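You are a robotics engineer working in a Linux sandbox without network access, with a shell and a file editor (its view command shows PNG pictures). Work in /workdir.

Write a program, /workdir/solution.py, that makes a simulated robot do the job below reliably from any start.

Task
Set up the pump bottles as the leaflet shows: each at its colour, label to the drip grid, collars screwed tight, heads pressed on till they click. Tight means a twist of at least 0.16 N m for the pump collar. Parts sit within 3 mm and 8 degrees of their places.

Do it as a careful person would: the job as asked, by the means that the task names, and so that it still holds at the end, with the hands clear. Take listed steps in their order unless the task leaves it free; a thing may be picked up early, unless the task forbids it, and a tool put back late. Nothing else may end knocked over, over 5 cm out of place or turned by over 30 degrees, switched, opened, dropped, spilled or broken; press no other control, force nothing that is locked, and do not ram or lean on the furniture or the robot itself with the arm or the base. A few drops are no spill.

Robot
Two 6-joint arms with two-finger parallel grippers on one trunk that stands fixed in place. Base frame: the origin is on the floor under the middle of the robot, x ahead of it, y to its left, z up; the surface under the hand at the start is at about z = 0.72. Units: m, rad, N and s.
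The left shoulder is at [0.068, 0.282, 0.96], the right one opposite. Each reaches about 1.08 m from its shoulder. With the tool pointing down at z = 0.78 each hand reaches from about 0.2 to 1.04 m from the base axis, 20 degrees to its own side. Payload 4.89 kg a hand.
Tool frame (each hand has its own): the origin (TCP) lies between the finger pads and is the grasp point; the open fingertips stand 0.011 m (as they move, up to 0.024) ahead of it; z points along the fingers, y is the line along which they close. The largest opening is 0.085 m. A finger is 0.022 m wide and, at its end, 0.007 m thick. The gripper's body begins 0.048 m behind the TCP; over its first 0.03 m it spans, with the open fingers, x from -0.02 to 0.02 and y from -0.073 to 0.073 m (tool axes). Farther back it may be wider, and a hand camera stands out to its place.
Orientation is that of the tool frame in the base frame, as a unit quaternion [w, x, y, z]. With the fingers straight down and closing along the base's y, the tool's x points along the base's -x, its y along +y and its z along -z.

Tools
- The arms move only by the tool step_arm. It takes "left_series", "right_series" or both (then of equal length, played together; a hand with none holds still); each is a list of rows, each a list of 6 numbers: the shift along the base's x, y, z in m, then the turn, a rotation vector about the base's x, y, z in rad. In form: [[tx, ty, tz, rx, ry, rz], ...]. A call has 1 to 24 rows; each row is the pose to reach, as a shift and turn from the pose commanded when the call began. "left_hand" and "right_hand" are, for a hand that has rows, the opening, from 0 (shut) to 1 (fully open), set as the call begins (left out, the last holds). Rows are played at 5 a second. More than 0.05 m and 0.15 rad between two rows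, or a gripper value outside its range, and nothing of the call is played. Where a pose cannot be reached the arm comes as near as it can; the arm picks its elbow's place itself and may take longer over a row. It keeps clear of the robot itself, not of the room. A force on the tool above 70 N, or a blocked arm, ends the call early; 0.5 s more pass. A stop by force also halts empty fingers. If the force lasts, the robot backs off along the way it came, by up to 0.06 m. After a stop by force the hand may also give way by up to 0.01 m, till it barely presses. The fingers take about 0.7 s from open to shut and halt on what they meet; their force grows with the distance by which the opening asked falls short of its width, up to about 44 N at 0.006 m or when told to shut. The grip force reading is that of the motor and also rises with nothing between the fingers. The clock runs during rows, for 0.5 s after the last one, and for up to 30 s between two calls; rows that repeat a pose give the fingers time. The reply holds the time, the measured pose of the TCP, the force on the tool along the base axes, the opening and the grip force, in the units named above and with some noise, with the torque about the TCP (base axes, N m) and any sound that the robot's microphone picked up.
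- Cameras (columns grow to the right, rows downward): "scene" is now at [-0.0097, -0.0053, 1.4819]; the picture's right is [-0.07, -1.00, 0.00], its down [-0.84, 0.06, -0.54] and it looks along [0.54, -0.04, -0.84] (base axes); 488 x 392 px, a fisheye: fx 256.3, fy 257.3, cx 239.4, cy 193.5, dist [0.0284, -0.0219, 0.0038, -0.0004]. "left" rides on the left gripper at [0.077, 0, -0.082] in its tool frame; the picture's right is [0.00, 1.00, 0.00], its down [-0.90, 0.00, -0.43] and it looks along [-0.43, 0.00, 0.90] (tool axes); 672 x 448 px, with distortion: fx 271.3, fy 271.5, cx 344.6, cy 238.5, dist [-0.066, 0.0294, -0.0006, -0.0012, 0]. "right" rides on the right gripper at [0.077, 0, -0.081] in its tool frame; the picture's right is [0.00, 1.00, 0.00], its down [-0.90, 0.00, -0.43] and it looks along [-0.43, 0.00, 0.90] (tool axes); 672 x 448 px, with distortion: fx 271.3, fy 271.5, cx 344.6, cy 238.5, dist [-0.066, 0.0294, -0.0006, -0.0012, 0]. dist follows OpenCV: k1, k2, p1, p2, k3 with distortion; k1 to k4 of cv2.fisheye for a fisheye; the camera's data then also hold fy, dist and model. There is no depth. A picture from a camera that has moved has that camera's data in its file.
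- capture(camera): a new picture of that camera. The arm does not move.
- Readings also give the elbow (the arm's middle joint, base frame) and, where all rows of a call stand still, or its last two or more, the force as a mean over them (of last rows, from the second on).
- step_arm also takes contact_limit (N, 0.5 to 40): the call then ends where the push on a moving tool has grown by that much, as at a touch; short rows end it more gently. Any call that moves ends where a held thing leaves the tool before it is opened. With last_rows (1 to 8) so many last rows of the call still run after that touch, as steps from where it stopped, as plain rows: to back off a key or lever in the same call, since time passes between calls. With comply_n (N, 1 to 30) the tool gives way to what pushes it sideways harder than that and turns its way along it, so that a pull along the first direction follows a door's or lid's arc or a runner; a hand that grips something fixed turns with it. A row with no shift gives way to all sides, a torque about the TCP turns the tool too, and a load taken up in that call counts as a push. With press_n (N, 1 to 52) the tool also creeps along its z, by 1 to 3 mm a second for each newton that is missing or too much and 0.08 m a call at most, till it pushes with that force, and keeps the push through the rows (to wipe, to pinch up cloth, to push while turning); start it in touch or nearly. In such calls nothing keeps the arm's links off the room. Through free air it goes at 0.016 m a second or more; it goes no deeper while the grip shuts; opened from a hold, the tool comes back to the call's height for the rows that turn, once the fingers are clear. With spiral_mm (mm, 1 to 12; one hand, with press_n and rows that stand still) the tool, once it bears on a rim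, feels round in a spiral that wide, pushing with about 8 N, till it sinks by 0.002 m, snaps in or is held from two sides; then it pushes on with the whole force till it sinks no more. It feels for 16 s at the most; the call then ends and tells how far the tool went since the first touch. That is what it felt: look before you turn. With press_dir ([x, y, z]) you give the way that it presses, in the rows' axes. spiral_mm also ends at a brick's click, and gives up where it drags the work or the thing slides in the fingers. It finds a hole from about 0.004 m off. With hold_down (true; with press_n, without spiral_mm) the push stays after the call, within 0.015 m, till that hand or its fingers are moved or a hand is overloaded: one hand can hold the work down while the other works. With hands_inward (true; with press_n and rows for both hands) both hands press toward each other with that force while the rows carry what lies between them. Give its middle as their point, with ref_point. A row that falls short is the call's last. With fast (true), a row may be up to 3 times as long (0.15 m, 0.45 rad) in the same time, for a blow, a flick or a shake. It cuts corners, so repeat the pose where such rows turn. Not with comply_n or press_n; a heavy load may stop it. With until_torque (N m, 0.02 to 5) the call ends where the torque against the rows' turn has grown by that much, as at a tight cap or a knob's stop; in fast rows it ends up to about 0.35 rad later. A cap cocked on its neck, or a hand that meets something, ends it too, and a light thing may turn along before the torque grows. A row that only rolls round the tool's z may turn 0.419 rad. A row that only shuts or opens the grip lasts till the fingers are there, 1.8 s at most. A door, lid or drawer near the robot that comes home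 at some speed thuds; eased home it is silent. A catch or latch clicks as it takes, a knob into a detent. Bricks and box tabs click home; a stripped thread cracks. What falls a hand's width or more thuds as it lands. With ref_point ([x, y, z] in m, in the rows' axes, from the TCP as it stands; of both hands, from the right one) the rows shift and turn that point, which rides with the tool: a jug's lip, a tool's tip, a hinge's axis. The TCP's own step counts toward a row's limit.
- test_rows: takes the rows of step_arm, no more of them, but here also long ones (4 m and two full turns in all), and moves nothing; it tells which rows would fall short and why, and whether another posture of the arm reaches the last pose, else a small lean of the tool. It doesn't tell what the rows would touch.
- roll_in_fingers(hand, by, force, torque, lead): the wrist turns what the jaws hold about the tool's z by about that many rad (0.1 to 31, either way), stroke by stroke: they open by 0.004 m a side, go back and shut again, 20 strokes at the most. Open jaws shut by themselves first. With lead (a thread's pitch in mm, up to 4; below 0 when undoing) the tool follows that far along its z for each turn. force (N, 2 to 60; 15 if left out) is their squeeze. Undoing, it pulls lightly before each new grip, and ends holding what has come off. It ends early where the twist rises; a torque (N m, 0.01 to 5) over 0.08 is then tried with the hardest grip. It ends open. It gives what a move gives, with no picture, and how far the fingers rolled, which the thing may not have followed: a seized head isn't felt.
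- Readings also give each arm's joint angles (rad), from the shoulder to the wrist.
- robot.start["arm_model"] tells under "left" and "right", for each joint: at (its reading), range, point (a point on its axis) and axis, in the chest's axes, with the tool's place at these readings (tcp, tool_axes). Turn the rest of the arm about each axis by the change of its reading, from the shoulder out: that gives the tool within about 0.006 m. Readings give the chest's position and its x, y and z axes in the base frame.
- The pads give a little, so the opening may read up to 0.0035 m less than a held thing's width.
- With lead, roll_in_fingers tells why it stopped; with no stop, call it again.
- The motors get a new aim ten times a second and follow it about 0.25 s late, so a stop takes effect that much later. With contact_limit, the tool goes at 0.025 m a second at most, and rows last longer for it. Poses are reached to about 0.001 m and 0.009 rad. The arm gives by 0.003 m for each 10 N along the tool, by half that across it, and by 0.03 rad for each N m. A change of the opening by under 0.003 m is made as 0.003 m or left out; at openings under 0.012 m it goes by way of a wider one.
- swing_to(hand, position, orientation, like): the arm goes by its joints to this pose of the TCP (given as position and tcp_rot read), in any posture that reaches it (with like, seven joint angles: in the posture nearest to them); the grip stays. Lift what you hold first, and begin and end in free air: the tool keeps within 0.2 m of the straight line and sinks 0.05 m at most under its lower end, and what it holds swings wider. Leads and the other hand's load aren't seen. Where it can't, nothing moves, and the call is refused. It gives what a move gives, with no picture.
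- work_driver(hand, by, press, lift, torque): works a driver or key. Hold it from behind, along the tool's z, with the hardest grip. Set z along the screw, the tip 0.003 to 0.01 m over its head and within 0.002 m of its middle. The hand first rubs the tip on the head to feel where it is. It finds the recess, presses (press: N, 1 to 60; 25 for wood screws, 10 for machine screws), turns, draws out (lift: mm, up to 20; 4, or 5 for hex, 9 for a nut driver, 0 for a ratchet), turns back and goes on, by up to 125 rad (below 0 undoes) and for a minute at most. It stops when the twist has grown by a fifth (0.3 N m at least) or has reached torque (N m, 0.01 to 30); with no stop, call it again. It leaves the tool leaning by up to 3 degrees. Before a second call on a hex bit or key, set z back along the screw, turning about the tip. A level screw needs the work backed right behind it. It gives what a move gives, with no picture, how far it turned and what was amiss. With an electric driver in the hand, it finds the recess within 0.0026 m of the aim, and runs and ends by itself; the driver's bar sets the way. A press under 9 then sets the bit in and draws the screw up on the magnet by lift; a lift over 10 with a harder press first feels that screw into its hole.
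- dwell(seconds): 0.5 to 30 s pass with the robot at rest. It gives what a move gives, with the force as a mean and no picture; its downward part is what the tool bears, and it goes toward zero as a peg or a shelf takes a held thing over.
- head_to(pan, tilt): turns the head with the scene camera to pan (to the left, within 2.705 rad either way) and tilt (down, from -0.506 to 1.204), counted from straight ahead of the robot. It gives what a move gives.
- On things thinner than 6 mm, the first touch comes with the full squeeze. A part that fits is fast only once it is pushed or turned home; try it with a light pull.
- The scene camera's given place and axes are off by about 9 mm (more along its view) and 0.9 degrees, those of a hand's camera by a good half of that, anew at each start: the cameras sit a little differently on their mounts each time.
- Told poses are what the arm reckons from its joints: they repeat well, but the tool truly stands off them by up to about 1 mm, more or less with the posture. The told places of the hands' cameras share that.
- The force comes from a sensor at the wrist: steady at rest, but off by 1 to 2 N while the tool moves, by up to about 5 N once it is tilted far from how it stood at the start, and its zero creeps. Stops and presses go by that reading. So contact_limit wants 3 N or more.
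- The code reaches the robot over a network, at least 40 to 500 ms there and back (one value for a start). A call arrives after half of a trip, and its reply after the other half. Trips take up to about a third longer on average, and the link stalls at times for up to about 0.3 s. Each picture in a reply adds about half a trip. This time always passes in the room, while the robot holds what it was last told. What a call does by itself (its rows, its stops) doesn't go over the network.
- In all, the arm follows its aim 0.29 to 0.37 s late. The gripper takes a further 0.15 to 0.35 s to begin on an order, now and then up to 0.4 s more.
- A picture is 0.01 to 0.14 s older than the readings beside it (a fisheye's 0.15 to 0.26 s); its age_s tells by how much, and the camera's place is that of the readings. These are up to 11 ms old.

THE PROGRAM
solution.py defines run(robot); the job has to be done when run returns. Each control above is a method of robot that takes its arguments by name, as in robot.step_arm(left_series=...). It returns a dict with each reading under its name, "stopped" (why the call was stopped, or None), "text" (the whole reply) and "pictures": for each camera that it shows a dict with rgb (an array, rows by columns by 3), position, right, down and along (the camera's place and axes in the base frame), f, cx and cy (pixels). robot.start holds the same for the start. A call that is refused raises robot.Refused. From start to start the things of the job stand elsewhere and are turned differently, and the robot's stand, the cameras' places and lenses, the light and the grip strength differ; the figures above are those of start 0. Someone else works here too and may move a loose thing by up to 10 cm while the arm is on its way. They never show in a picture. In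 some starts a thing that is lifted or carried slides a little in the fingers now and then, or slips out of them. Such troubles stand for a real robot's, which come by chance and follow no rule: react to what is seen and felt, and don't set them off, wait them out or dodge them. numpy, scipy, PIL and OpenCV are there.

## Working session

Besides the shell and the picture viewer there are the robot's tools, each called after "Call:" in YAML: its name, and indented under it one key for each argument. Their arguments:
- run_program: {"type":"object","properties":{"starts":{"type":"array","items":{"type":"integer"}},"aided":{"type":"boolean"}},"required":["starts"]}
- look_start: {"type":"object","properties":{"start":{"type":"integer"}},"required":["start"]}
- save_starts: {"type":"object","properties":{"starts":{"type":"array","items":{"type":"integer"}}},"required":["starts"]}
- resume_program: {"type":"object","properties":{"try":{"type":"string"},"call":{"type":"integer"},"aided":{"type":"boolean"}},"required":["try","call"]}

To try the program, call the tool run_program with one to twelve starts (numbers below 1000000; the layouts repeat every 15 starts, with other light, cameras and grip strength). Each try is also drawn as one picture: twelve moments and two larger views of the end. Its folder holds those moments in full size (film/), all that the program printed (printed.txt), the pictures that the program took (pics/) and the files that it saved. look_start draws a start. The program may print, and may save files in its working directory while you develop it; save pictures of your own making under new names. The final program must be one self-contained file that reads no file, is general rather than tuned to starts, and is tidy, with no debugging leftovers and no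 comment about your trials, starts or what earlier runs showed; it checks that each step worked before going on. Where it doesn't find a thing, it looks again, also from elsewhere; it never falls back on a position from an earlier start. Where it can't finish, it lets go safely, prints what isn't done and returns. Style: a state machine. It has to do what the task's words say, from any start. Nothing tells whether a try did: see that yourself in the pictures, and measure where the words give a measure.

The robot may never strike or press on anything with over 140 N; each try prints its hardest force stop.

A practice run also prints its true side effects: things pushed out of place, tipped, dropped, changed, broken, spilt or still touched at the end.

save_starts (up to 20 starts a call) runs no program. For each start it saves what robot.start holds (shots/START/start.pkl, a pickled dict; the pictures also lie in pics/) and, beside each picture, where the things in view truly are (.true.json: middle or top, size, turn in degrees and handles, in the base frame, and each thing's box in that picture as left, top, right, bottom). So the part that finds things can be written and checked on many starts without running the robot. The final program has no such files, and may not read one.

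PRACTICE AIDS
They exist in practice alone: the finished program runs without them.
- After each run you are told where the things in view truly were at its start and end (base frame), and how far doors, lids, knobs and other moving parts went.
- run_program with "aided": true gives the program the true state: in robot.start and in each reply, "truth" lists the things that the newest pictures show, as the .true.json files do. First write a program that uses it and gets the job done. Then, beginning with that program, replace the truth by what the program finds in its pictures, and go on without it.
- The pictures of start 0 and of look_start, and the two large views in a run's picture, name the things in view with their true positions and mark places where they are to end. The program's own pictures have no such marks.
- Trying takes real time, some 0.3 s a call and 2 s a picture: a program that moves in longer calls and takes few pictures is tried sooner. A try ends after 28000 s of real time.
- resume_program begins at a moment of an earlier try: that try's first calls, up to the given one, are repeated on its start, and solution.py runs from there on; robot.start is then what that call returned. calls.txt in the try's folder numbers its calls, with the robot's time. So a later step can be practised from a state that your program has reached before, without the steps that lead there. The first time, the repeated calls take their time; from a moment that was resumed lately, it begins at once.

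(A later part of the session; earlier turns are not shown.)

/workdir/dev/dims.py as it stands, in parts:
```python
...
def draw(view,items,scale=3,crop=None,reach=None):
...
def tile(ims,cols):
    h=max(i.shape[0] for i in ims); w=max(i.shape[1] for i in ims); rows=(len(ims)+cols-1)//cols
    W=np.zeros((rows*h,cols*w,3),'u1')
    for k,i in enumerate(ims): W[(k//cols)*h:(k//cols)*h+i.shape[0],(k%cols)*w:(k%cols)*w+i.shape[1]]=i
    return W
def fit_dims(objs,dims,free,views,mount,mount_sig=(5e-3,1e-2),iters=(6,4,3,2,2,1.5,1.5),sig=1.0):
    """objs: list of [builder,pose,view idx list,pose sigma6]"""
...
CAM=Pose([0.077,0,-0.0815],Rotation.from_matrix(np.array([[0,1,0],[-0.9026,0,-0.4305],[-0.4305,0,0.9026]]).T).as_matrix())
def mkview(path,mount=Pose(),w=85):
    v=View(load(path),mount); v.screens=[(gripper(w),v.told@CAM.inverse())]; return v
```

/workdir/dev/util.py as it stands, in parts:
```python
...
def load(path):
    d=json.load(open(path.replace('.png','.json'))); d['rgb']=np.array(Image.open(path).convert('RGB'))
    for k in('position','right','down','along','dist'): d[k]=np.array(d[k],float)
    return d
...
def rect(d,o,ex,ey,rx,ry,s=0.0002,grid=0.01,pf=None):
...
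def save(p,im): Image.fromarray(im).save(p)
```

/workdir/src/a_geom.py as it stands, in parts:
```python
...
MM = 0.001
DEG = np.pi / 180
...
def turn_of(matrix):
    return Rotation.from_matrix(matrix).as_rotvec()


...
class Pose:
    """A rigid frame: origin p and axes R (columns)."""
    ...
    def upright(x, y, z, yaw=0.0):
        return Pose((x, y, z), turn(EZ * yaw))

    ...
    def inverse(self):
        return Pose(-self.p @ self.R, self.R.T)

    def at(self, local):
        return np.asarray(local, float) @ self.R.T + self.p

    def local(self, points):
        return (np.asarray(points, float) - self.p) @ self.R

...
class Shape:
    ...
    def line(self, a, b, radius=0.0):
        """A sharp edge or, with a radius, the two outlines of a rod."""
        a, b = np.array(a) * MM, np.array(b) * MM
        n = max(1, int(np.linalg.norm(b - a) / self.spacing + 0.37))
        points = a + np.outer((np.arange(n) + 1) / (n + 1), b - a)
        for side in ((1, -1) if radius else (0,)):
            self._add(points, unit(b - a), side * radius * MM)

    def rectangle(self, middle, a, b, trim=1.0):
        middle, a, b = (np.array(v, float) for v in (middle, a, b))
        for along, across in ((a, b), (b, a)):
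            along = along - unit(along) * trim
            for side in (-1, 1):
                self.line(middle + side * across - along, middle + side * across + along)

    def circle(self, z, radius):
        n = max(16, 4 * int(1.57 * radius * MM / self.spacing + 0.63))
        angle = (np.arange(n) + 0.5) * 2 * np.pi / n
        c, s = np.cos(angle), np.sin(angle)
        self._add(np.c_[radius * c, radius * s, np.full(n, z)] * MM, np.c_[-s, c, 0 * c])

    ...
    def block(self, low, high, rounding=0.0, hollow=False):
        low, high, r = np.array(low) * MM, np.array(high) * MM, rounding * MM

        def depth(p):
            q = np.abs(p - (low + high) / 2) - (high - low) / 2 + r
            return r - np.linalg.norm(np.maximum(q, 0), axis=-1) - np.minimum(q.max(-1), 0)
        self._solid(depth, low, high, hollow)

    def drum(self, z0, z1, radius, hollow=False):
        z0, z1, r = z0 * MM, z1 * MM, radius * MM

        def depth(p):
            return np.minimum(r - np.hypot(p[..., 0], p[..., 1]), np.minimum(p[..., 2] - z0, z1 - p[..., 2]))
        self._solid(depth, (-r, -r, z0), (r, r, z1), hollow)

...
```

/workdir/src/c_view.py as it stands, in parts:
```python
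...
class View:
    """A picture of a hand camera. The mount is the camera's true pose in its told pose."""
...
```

View /workdir/dev/o.png

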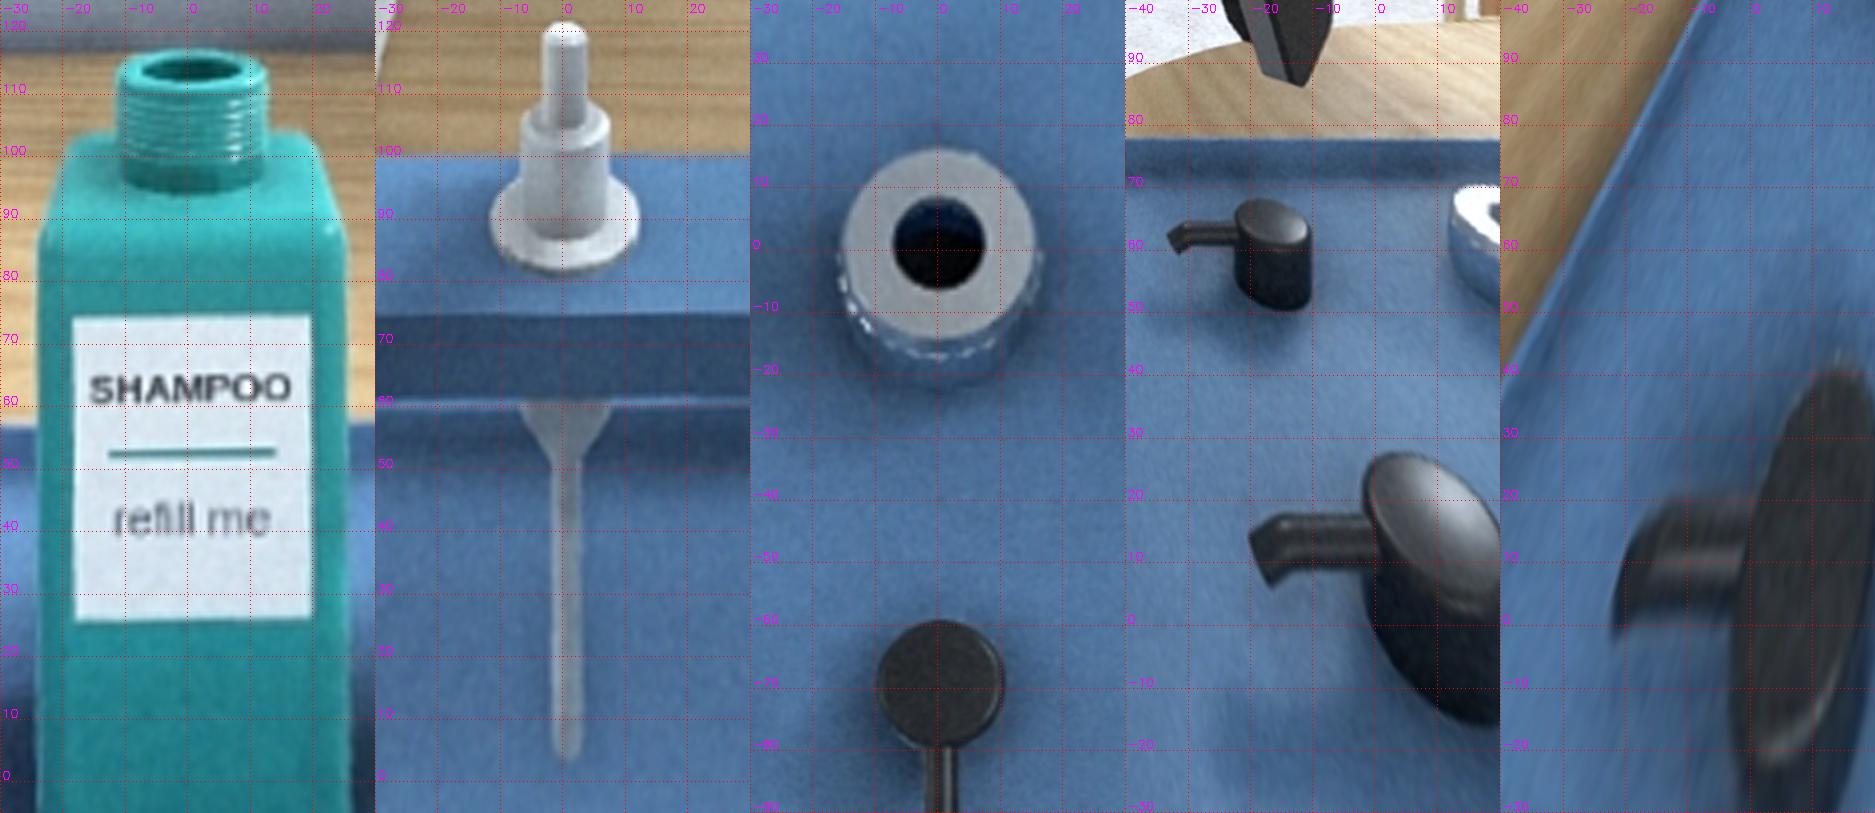

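View /workdir/dev/m1.png

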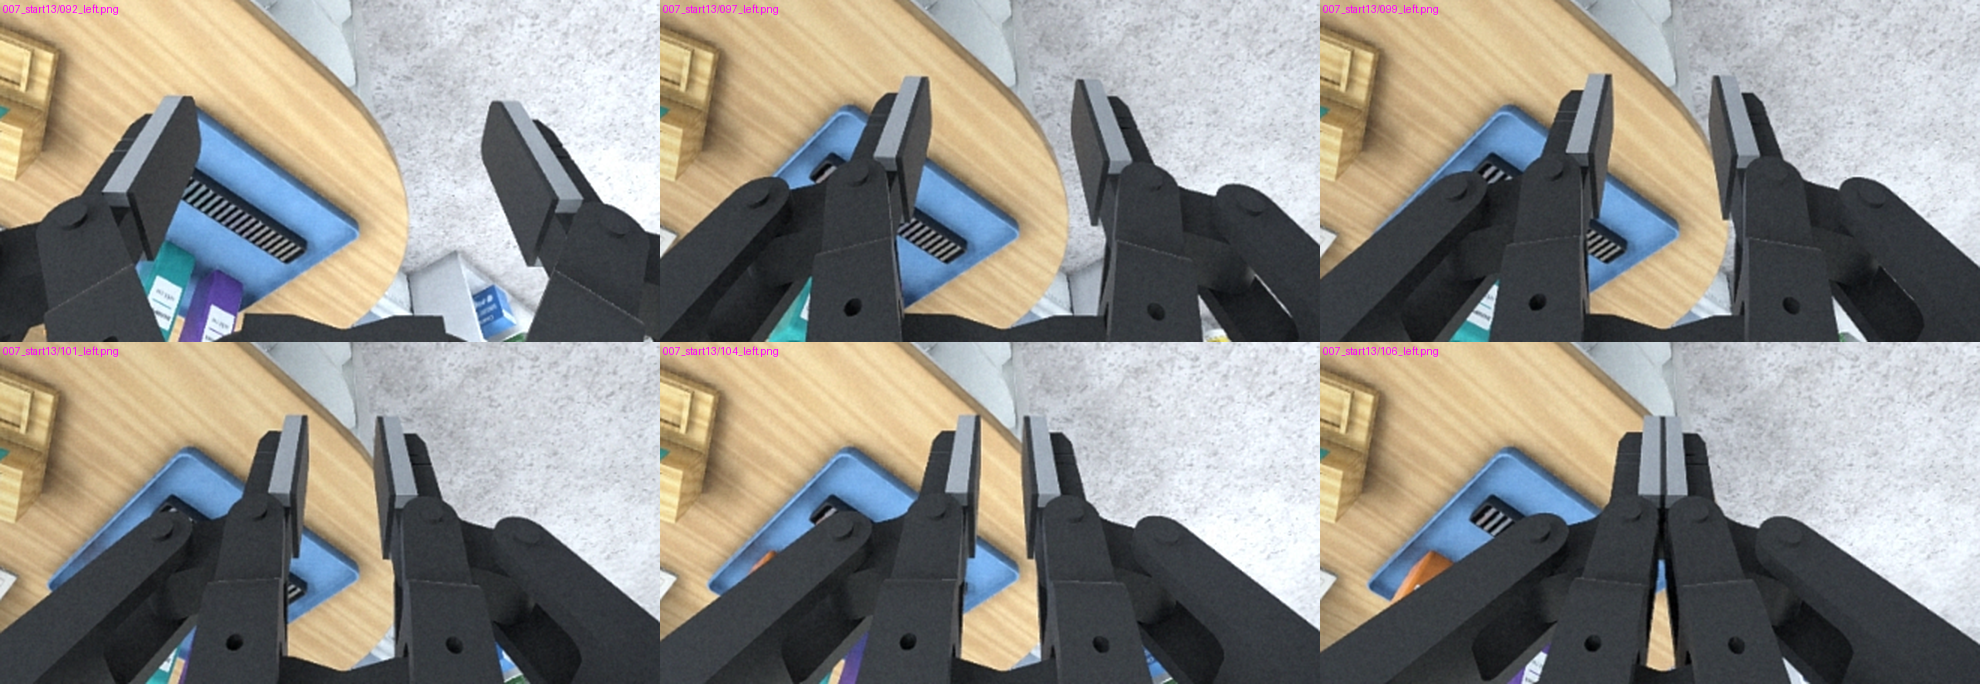

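```bash
cd /workdir/dev; cat > t5.py <<'E'
from dims import *
import glob,t2,pickle
F=sorted(glob.glob('../runs/007_start13/pics/*_left.png'))[1:]
m=Pose(*pickle.load(open('m13.pkl','rb')))
V=[mkview(f,m) for f in F[:33]]
D=dict(bw=22.5,br=4,bh=100,nr=12,nh=114,bore=8,lw=17,l0=40,l1=83,
 gx=95,gy=18,gh=14,gr=3,
 fr=12,fz=1.5,ur=7,uz=17,sr=3.5,sz=31,tr=2.1,tz=-84,cz=-39,
 co=15.4,ci=7.3,ch=17,cr=16,
 hr=10.4,hh=18,ht=17.5,spr=2.7,spz=13,spl=25)
def rounded(s,lo,hi,r):
    s.block(lo,hi,r); lo=np.array(lo)+r; hi=np.array(hi)-r
    for a in itertools.product((0,1),repeat=3):
        for k in range(3):
            if a[k]==0:
                p=np.where(a,hi,lo); q=p.copy(); q[k]=hi[k]; s.line(p,q,r)
def bottle(d):
    s=Shape(3); w=d['bw']; rounded(s,(-w,-w,0),(w,w,d['bh']),d['br'])
    s.rectangle((0,-w-0.1,(d['l0']+d['l1'])/2),(d['lw'],0,0),(0,0,(d['l1']-d['l0'])/2))
    s.spacing=1.5*MM; s.drum(d['bh']-1,d['nh'],d['nr']); s.drum(d['bh'],d['nh']+5,d['bore'],True)
    s.circle(d['nh'],d['bore']); s.line((0,0,d['bh']+2),(0,0,d['nh']-1),d['nr']); s.circle(d['nh']-0.3,d['nr'])
    return s
def grid(d):
    s=Shape(3); s.block((-d['gx'],-d['gy'],0),(d['gx'],d['gy'],d['gh']))
    for z in(0.3,d['gh']-0.3): s.rectangle((0,0,z),(d['gx'],0,0),(0,d['gy'],0),3)
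    return s
def insert(d):
    s=Shape(1.5); s.drum(0,d['fz'],d['fr']); s.drum(0,d['uz'],d['ur']); s.drum(0,d['sz'],d['sr']); s.drum(d['tz'],0,d['tr'])
    s.block((-35,-20,-12),(35,20,-0.1))
    s.circle(d['fz']/2,d['fr']); s.circle(d['uz'],d['ur']); s.circle(d['sz'],d['sr'])
    s.line((0,0,d['fz']),(0,0,d['uz']),d['ur']); s.line((0,0,d['uz']),(0,0,d['sz']),d['sr']); s.line((0,0,d['tz']),(0,0,d['cz']),d['tr'])
    return s
def collar(d):
    s=Shape(1.5); s.drum(0,d['ch'],d['co']); s.drum(0,30,d['ci'],True); s.circle(d['ch'],d['co']); s.circle(d['ch'],d['ci'])
    return s
def head(d):
    s=Shape(1.5); s.drum(0,d['ht'],d['hr']); s.circle(d['ht'],d['hr']); s.circle(0,d['hr']); s.line((0,0,0),(0,0,d['ht']),d['hr'])
    s.line((0,-11,d['spz']),(0,-d['spl'],d['spz']),d['spr']); r=d['spr']; s.block((-r,-29,d['spz']-r),(r,0,d['spz']+r),r)
    return s
U=Pose.upright; y=-135*DEG; sg=np.array([2e-3,2e-3,1e-3,0,0,.02]); s0=np.array([2e-3,2e-3,1e-5,0,0,.02]); s00=np.array([2e-3,2e-3,1e-5,0,0,0]); ms=(1e-6,1e-6)
if __name__=='__main__':
    ims=[]
    O=[[bottle,U(*p,0.724,y),range(9,16),s0] for p in((.924,.253),(.975,.305),(1.026,.357))]
    D,_=fit_dims(O,D,[],V,m,ms,(4,3)); D,_=fit_dims(O,D,'bw br bh nr nh bore lw l0 l1'.split(),V,m,ms,(4,3,2,2,1.5,1.5))
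    for i in(10,11): ims.append(draw(V[i],[(bottle(D),o[1],[(bottle(D),q[1]) for q in O if q is not o]) for o in O],3,'auto'))
    O=[[grid,U(.889,.389,0.724,y),range(16,20),s0]]
    D,_=fit_dims(O,D,'gx gy gh'.split(),V,m,ms,(4,3,2,2,1.5,1.5))
    ims.append(draw(V[16],[(grid(D),o[1]) for o in O],3,'auto'))
    O=[[insert,U(*p,0.813,y),range(20,26),s00] for p in((.476,-.193),(.522,-.147),(.568,-.101))]
    D,_=fit_dims(O,D,[],V,m,ms,(4,3)); D,_=fit_dims(O,D,'fr fz ur uz sr sz tr'.split(),V,m,ms,(3,2,2,1.5,1.5))
    ims.append(draw(V[22],[(insert(D),o[1]) for o in O],3,'auto'))
    O=[[collar,U(*p,0.724,y),range(26,33),s00] for p in((.41,-.131),(.458,-.083),(.506,-.035))]+[[head,U(*p,0.724,y),range(26,33),s0] for p in((.354,-.075),(.402,-.027),(.45,.021))]
    for o in O[3:]: o[1]=Pose(o[1].at((0,0.0095,0)),o[1].R)
    D,_=fit_dims(O,D,[],V,m,ms,(4,3)); D,_=fit_dims(O,D,'co ci ch hr ht spr spz'.split(),V,m,ms,(3,2,2,1.5,1.5))
    for i in(27,29): ims.append(draw(V[i],[(o[0](D),o[1]) for o in O],3,'auto'))
    save('o.png',tile(ims,3))
E
python3 t5.py
```

```text
n 5011 inl 0.7 rms 0.393 mount [-1.91  1.4  -3.12] [-0.21  0.07 -1.13]
{}
bottle [924.13 252.05 724.  ] -134.36 0.0
bottle [974.91 304.23 723.99] -134.87 0.0
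bottle [1025.81  356.38  723.99] -134.73 0.0
n 4726 inl 0.9 rms 0.328 mount [-1.91  1.4  -3.12] [-0.21  0.07 -1.13]
{'bw': 22.6, 'br': 5.64, 'bh': 98.18, 'nr': 12.01, 'nh': 113.93, 'bore': 7.97, 'lw': 16.6, 'l0': 42.86, 'l1': 85.16}
bottle [923.91 252.19 724.02] -134.52 0.0
bottle [974.81 304.38 723.99] -134.27 0.0
bottle [1025.72  356.53  723.98] -134.24 0.0
n 682 inl 0.79 rms 0.387 mount [-1.91  1.4  -3.12] [-0.21  0.07 -1.13]
{'gx': 94.08, 'gy': 17.09, 'gh': 14.15}
grid [890.28 388.07 724.  ] -134.31 0.0
n 2437 inl 0.69 rms 0.397 mount [-1.91  1.4  -3.12] [-0.21  0.07 -1.13]
{}
insert [ 476.31 -193.58  813.  ] -135.0 0.0
insert [ 521.98 -147.53  813.  ] -135.0 0.0
insert [ 567.87 -101.27  813.  ] -135.0 0.0
n 2297 inl 0.91 rms 0.303 mount [-1.91  1.4  -3.12] [-0.21  0.07 -1.13]
{'fr': 11.83, 'fz': 3.47, 'ur': 7.1, 'uz': 16.22, 'sr': 3.51, 'sz': 30.24, 'tr': 2.4}
insert [ 476.28 -193.7   813.  ] -135.0 0.0
insert [ 521.98 -147.55  813.  ] -135.0 0.0
insert [ 567.75 -101.3   812.99] -135.0 0.0
n 4183 inl 0.78 rms 0.363 mount [-1.9   1.4  -3.12] [-0.21  0.07 -1.13]
{}
collar [ 410.75 -132.21  724.  ] -135.0 0.0
collar [458.69 -83.73 724.  ] -135.0 0.0
collar [506.62 -35.3  724.  ] -135.0 0.0
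head [360.97 -82.65 724.  ] -134.53 0.0
head [408.75 -34.35 724.  ] -134.42 0.0
head [456.69  14.07 724.  ] -134.49 0.0
n 4105 inl 0.9 rms 0.316 mount [-1.9   1.4  -3.12] [-0.21  0.07 -1.13]
{'co': 15.13, 'ci': 7.32, 'ch': 17.08, 'hr': 10.35, 'ht': 15.83, 'spr': 2.77, 'spz': 12.85}
collar [ 410.74 -132.15  724.  ] -135.0 0.0
collar [458.67 -83.73 724.  ] -135.0 0.0
collar [506.63 -35.31 723.99] -135.0 0.0
head [360.91 -82.75 724.  ] -134.74 0.0
head [408.78 -34.37 723.99] -134.47 0.0
head [456.7   14.04 723.99] -134.78 0.0
```

View /workdir/dev/o.png

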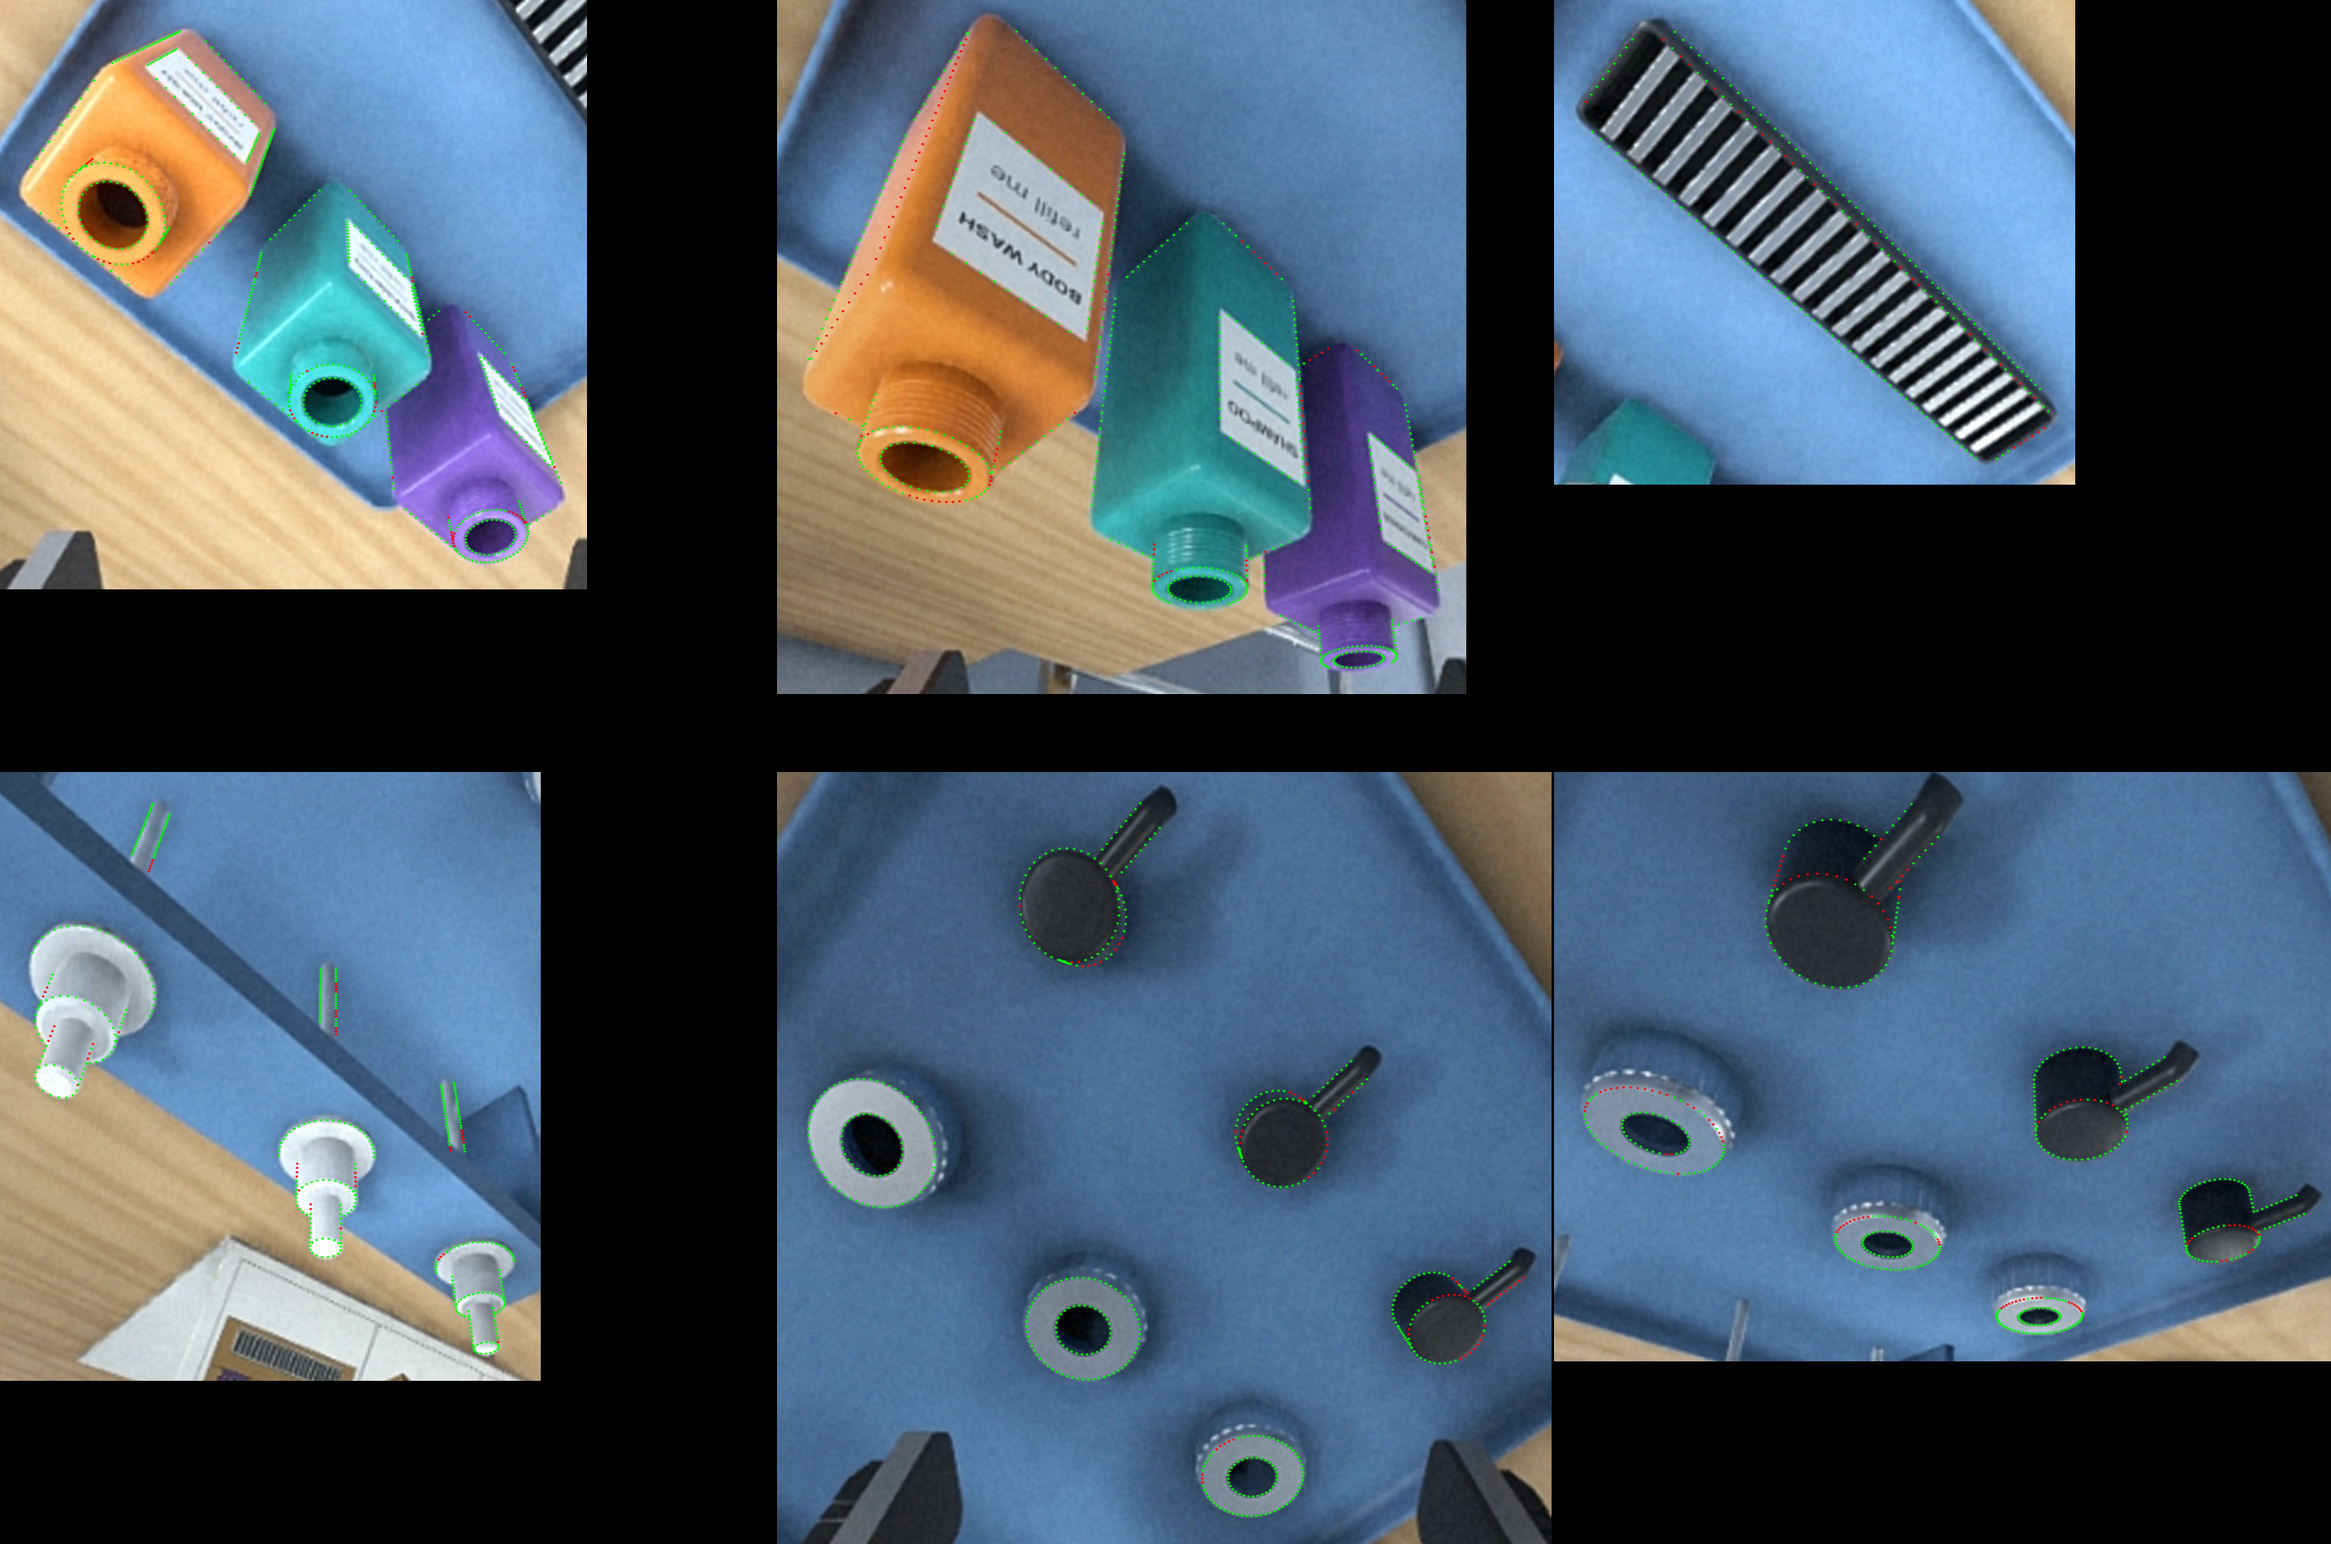

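```bash
cd /workdir/dev; cat > t6.py <<'E'
from dims import *
import glob,t2,pickle
F=sorted(glob.glob('../runs/007_start13/pics/*_left.png'))[1:]
m=Pose(*pickle.load(open('m13.pkl','rb')))
P=Pose.upright(.8903,.3881,0.738,-134.3*DEG)
ims=[rect(load(F[i]),P.p,P.R[:,0],P.R[:,1],(-0.102,0.102),(-0.026,0.026),s=0.00013,pf=mkview(F[i],m).project) for i in(18,17)]
# nominal mount
for s in range(0,15,2):
    d=pickle.load(open(f'../shots/{s}/start.pkl','rb')); am=d['arm_model']['left']; v=View(d['pictures']['left'],Pose())
    T=Pose(d['left_position'],np.array(am['tool_axes']).T); c=T.inverse()@v.told; print((c.p*1e3).round(2),(turn_of(CAM.R.T@c.R)/DEG).round(2),v.focal,v.centre,v.dist)
row=[]
for i,w in((33,85.1),(35,45.1),(36,31.2)):
    v=mkview(F[i],m); T=v.told@CAM.inverse()
    row.append(rect(load(F[i]),T.at((0,w/2000,0)),T.R[:,0],T.R[:,2],(-0.02,0.02),(-0.03,0.03),s=0.00013,pf=v.project))
v=mkview(F[38],m); T=v.told@CAM.inverse()
row.append(rect(load(F[38]),T.at((0.011,0,0)),T.R[:,1],T.R[:,2],(-0.04,0.04),(-0.03,0.03),s=0.00013,pf=v.project))
ims.append(np.hstack(row))
save('o.png',tile(ims,1))
E
python3 t6.py
```

```text
[ 76.59  -0.31 -81.21] [-0.09 -0.09 -0.02] [271.3 271.5] [344.6 238.5] [-0.066   0.0294 -0.0006 -0.0012  0.    ]
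[ 7.687e+01 -4.000e-02 -8.153e+01] [-0.05 -0.03 -0.01] [271.3 271.5] [344.6 238.5] [-0.066   0.0294 -0.0006 -0.0012  0.    ]
[ 7.665e+01  7.000e-02 -8.135e+01] [ 0.1  -0.02  0.04] [271.3 271.5] [344.6 238.5] [-0.066   0.0294 -0.0006 -0.0012  0.    ]
[ 77.44  -0.23 -81.25] [-0.03 -0.05 -0.01] [271.3 271.5] [344.6 238.5] [-0.066   0.0294 -0.0006 -0.0012  0.    ]
[ 76.97   0.5  -81.33] [ 0.02  0.05 -0.02] [271.3 271.5] [344.6 238.5] [-0.066   0.0294 -0.0006 -0.0012  0.    ]
[ 76.61   0.37 -81.28] [-0.   -0.05 -0.  ] [271.3 271.5] [344.6 238.5] [-0.066   0.0294 -0.0006 -0.0012  0.    ]
[ 76.92  -0.18 -81.38] [ 0.01 -0.03  0.13] [271.3 271.5] [344.6 238.5] [-0.066   0.0294 -0.0006 -0.0012  0.    ]
[ 76.19   0.17 -81.7 ] [0.02 0.03 0.06] [271.3 271.5] [344.6 238.5] [-0.066   0.0294 -0.0006 -0.0012  0.    ]
```

View /workdir/dev/o.png

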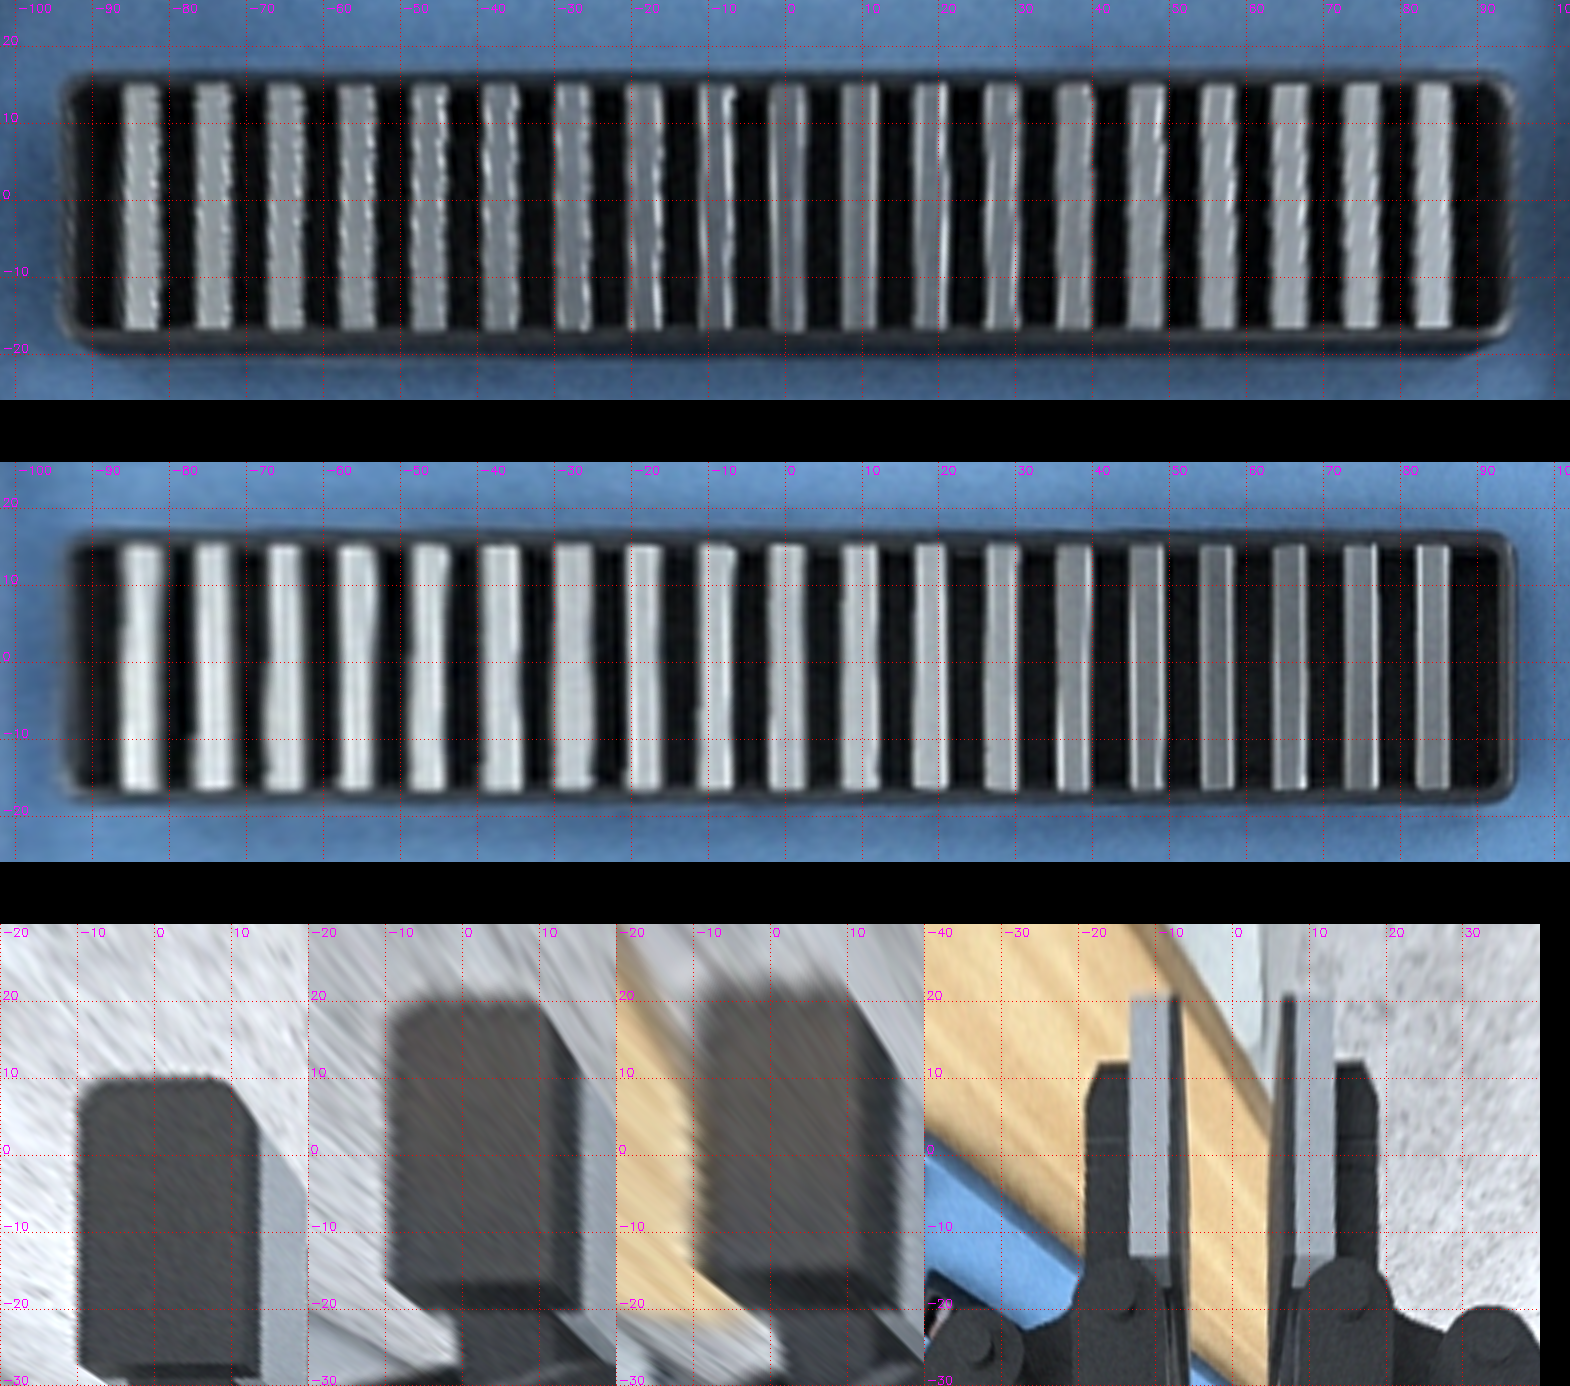

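```bash
cd /workdir/dev; cat > t7.py <<'E'
from dims import *
import glob,pickle,re
F=sorted(glob.glob('../runs/007_start13/pics/*_left.png'))[1:]
L=open('../runs/007_start13/printed.txt').read().splitlines()
o=[]
for f,l in zip(F[:33],L):
    p=np.array(re.findall(r'\[(.*?)\]',l)[1].split(),float); v=mkview(f); T=v.told@CAM.inverse()
    o.append(T.local(p)*1e3)
o=np.array(o); print(o.round(2)[::2]); print(o.mean(0),o.std(0))
d=pickle.load(open(f'../shots/13/start.pkl','rb')); am=d['arm_model']['left']; v=View(d['pictures']['left'],Pose()); T=v.told@CAM.inverse(); print(T.local(d['left_position'])*1e3,T.local(np.array(am['tcp'])+d['chest position'])*1e3)
E
python3 t7.py
```

```text
[[ 0.2   0.04 -0.1 ]
 [-0.01  0.09 -0.18]
 [ 0.61  0.01 -0.13]
 [ 0.46 -0.22  0.45]
 [-0.04  0.27 -0.01]
 [ 0.07  0.19  0.04]
 [ 0.4   0.31 -0.32]
 [ 0.11  0.06 -0.46]
 [ 0.22  0.17  0.09]
 [ 0.43 -0.06  0.28]
 [ 0.52  0.11  0.02]
 [ 0.33  0.04 -0.34]
 [ 0.57 -0.17 -0.4 ]
 [ 0.45  0.25 -0.07]
 [-0.05  0.25 -0.27]
 [ 0.19 -0.1  -0.22]
 [ 0.38 -0.67 -0.27]]
[ 0.26261801  0.05188231 -0.11742433] [0.19567642 0.24418437 0.22082499]
[ 0.53579353  0.37259272 -0.06624592] [ 0.23579393  0.37212139 -0.06611153]
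```

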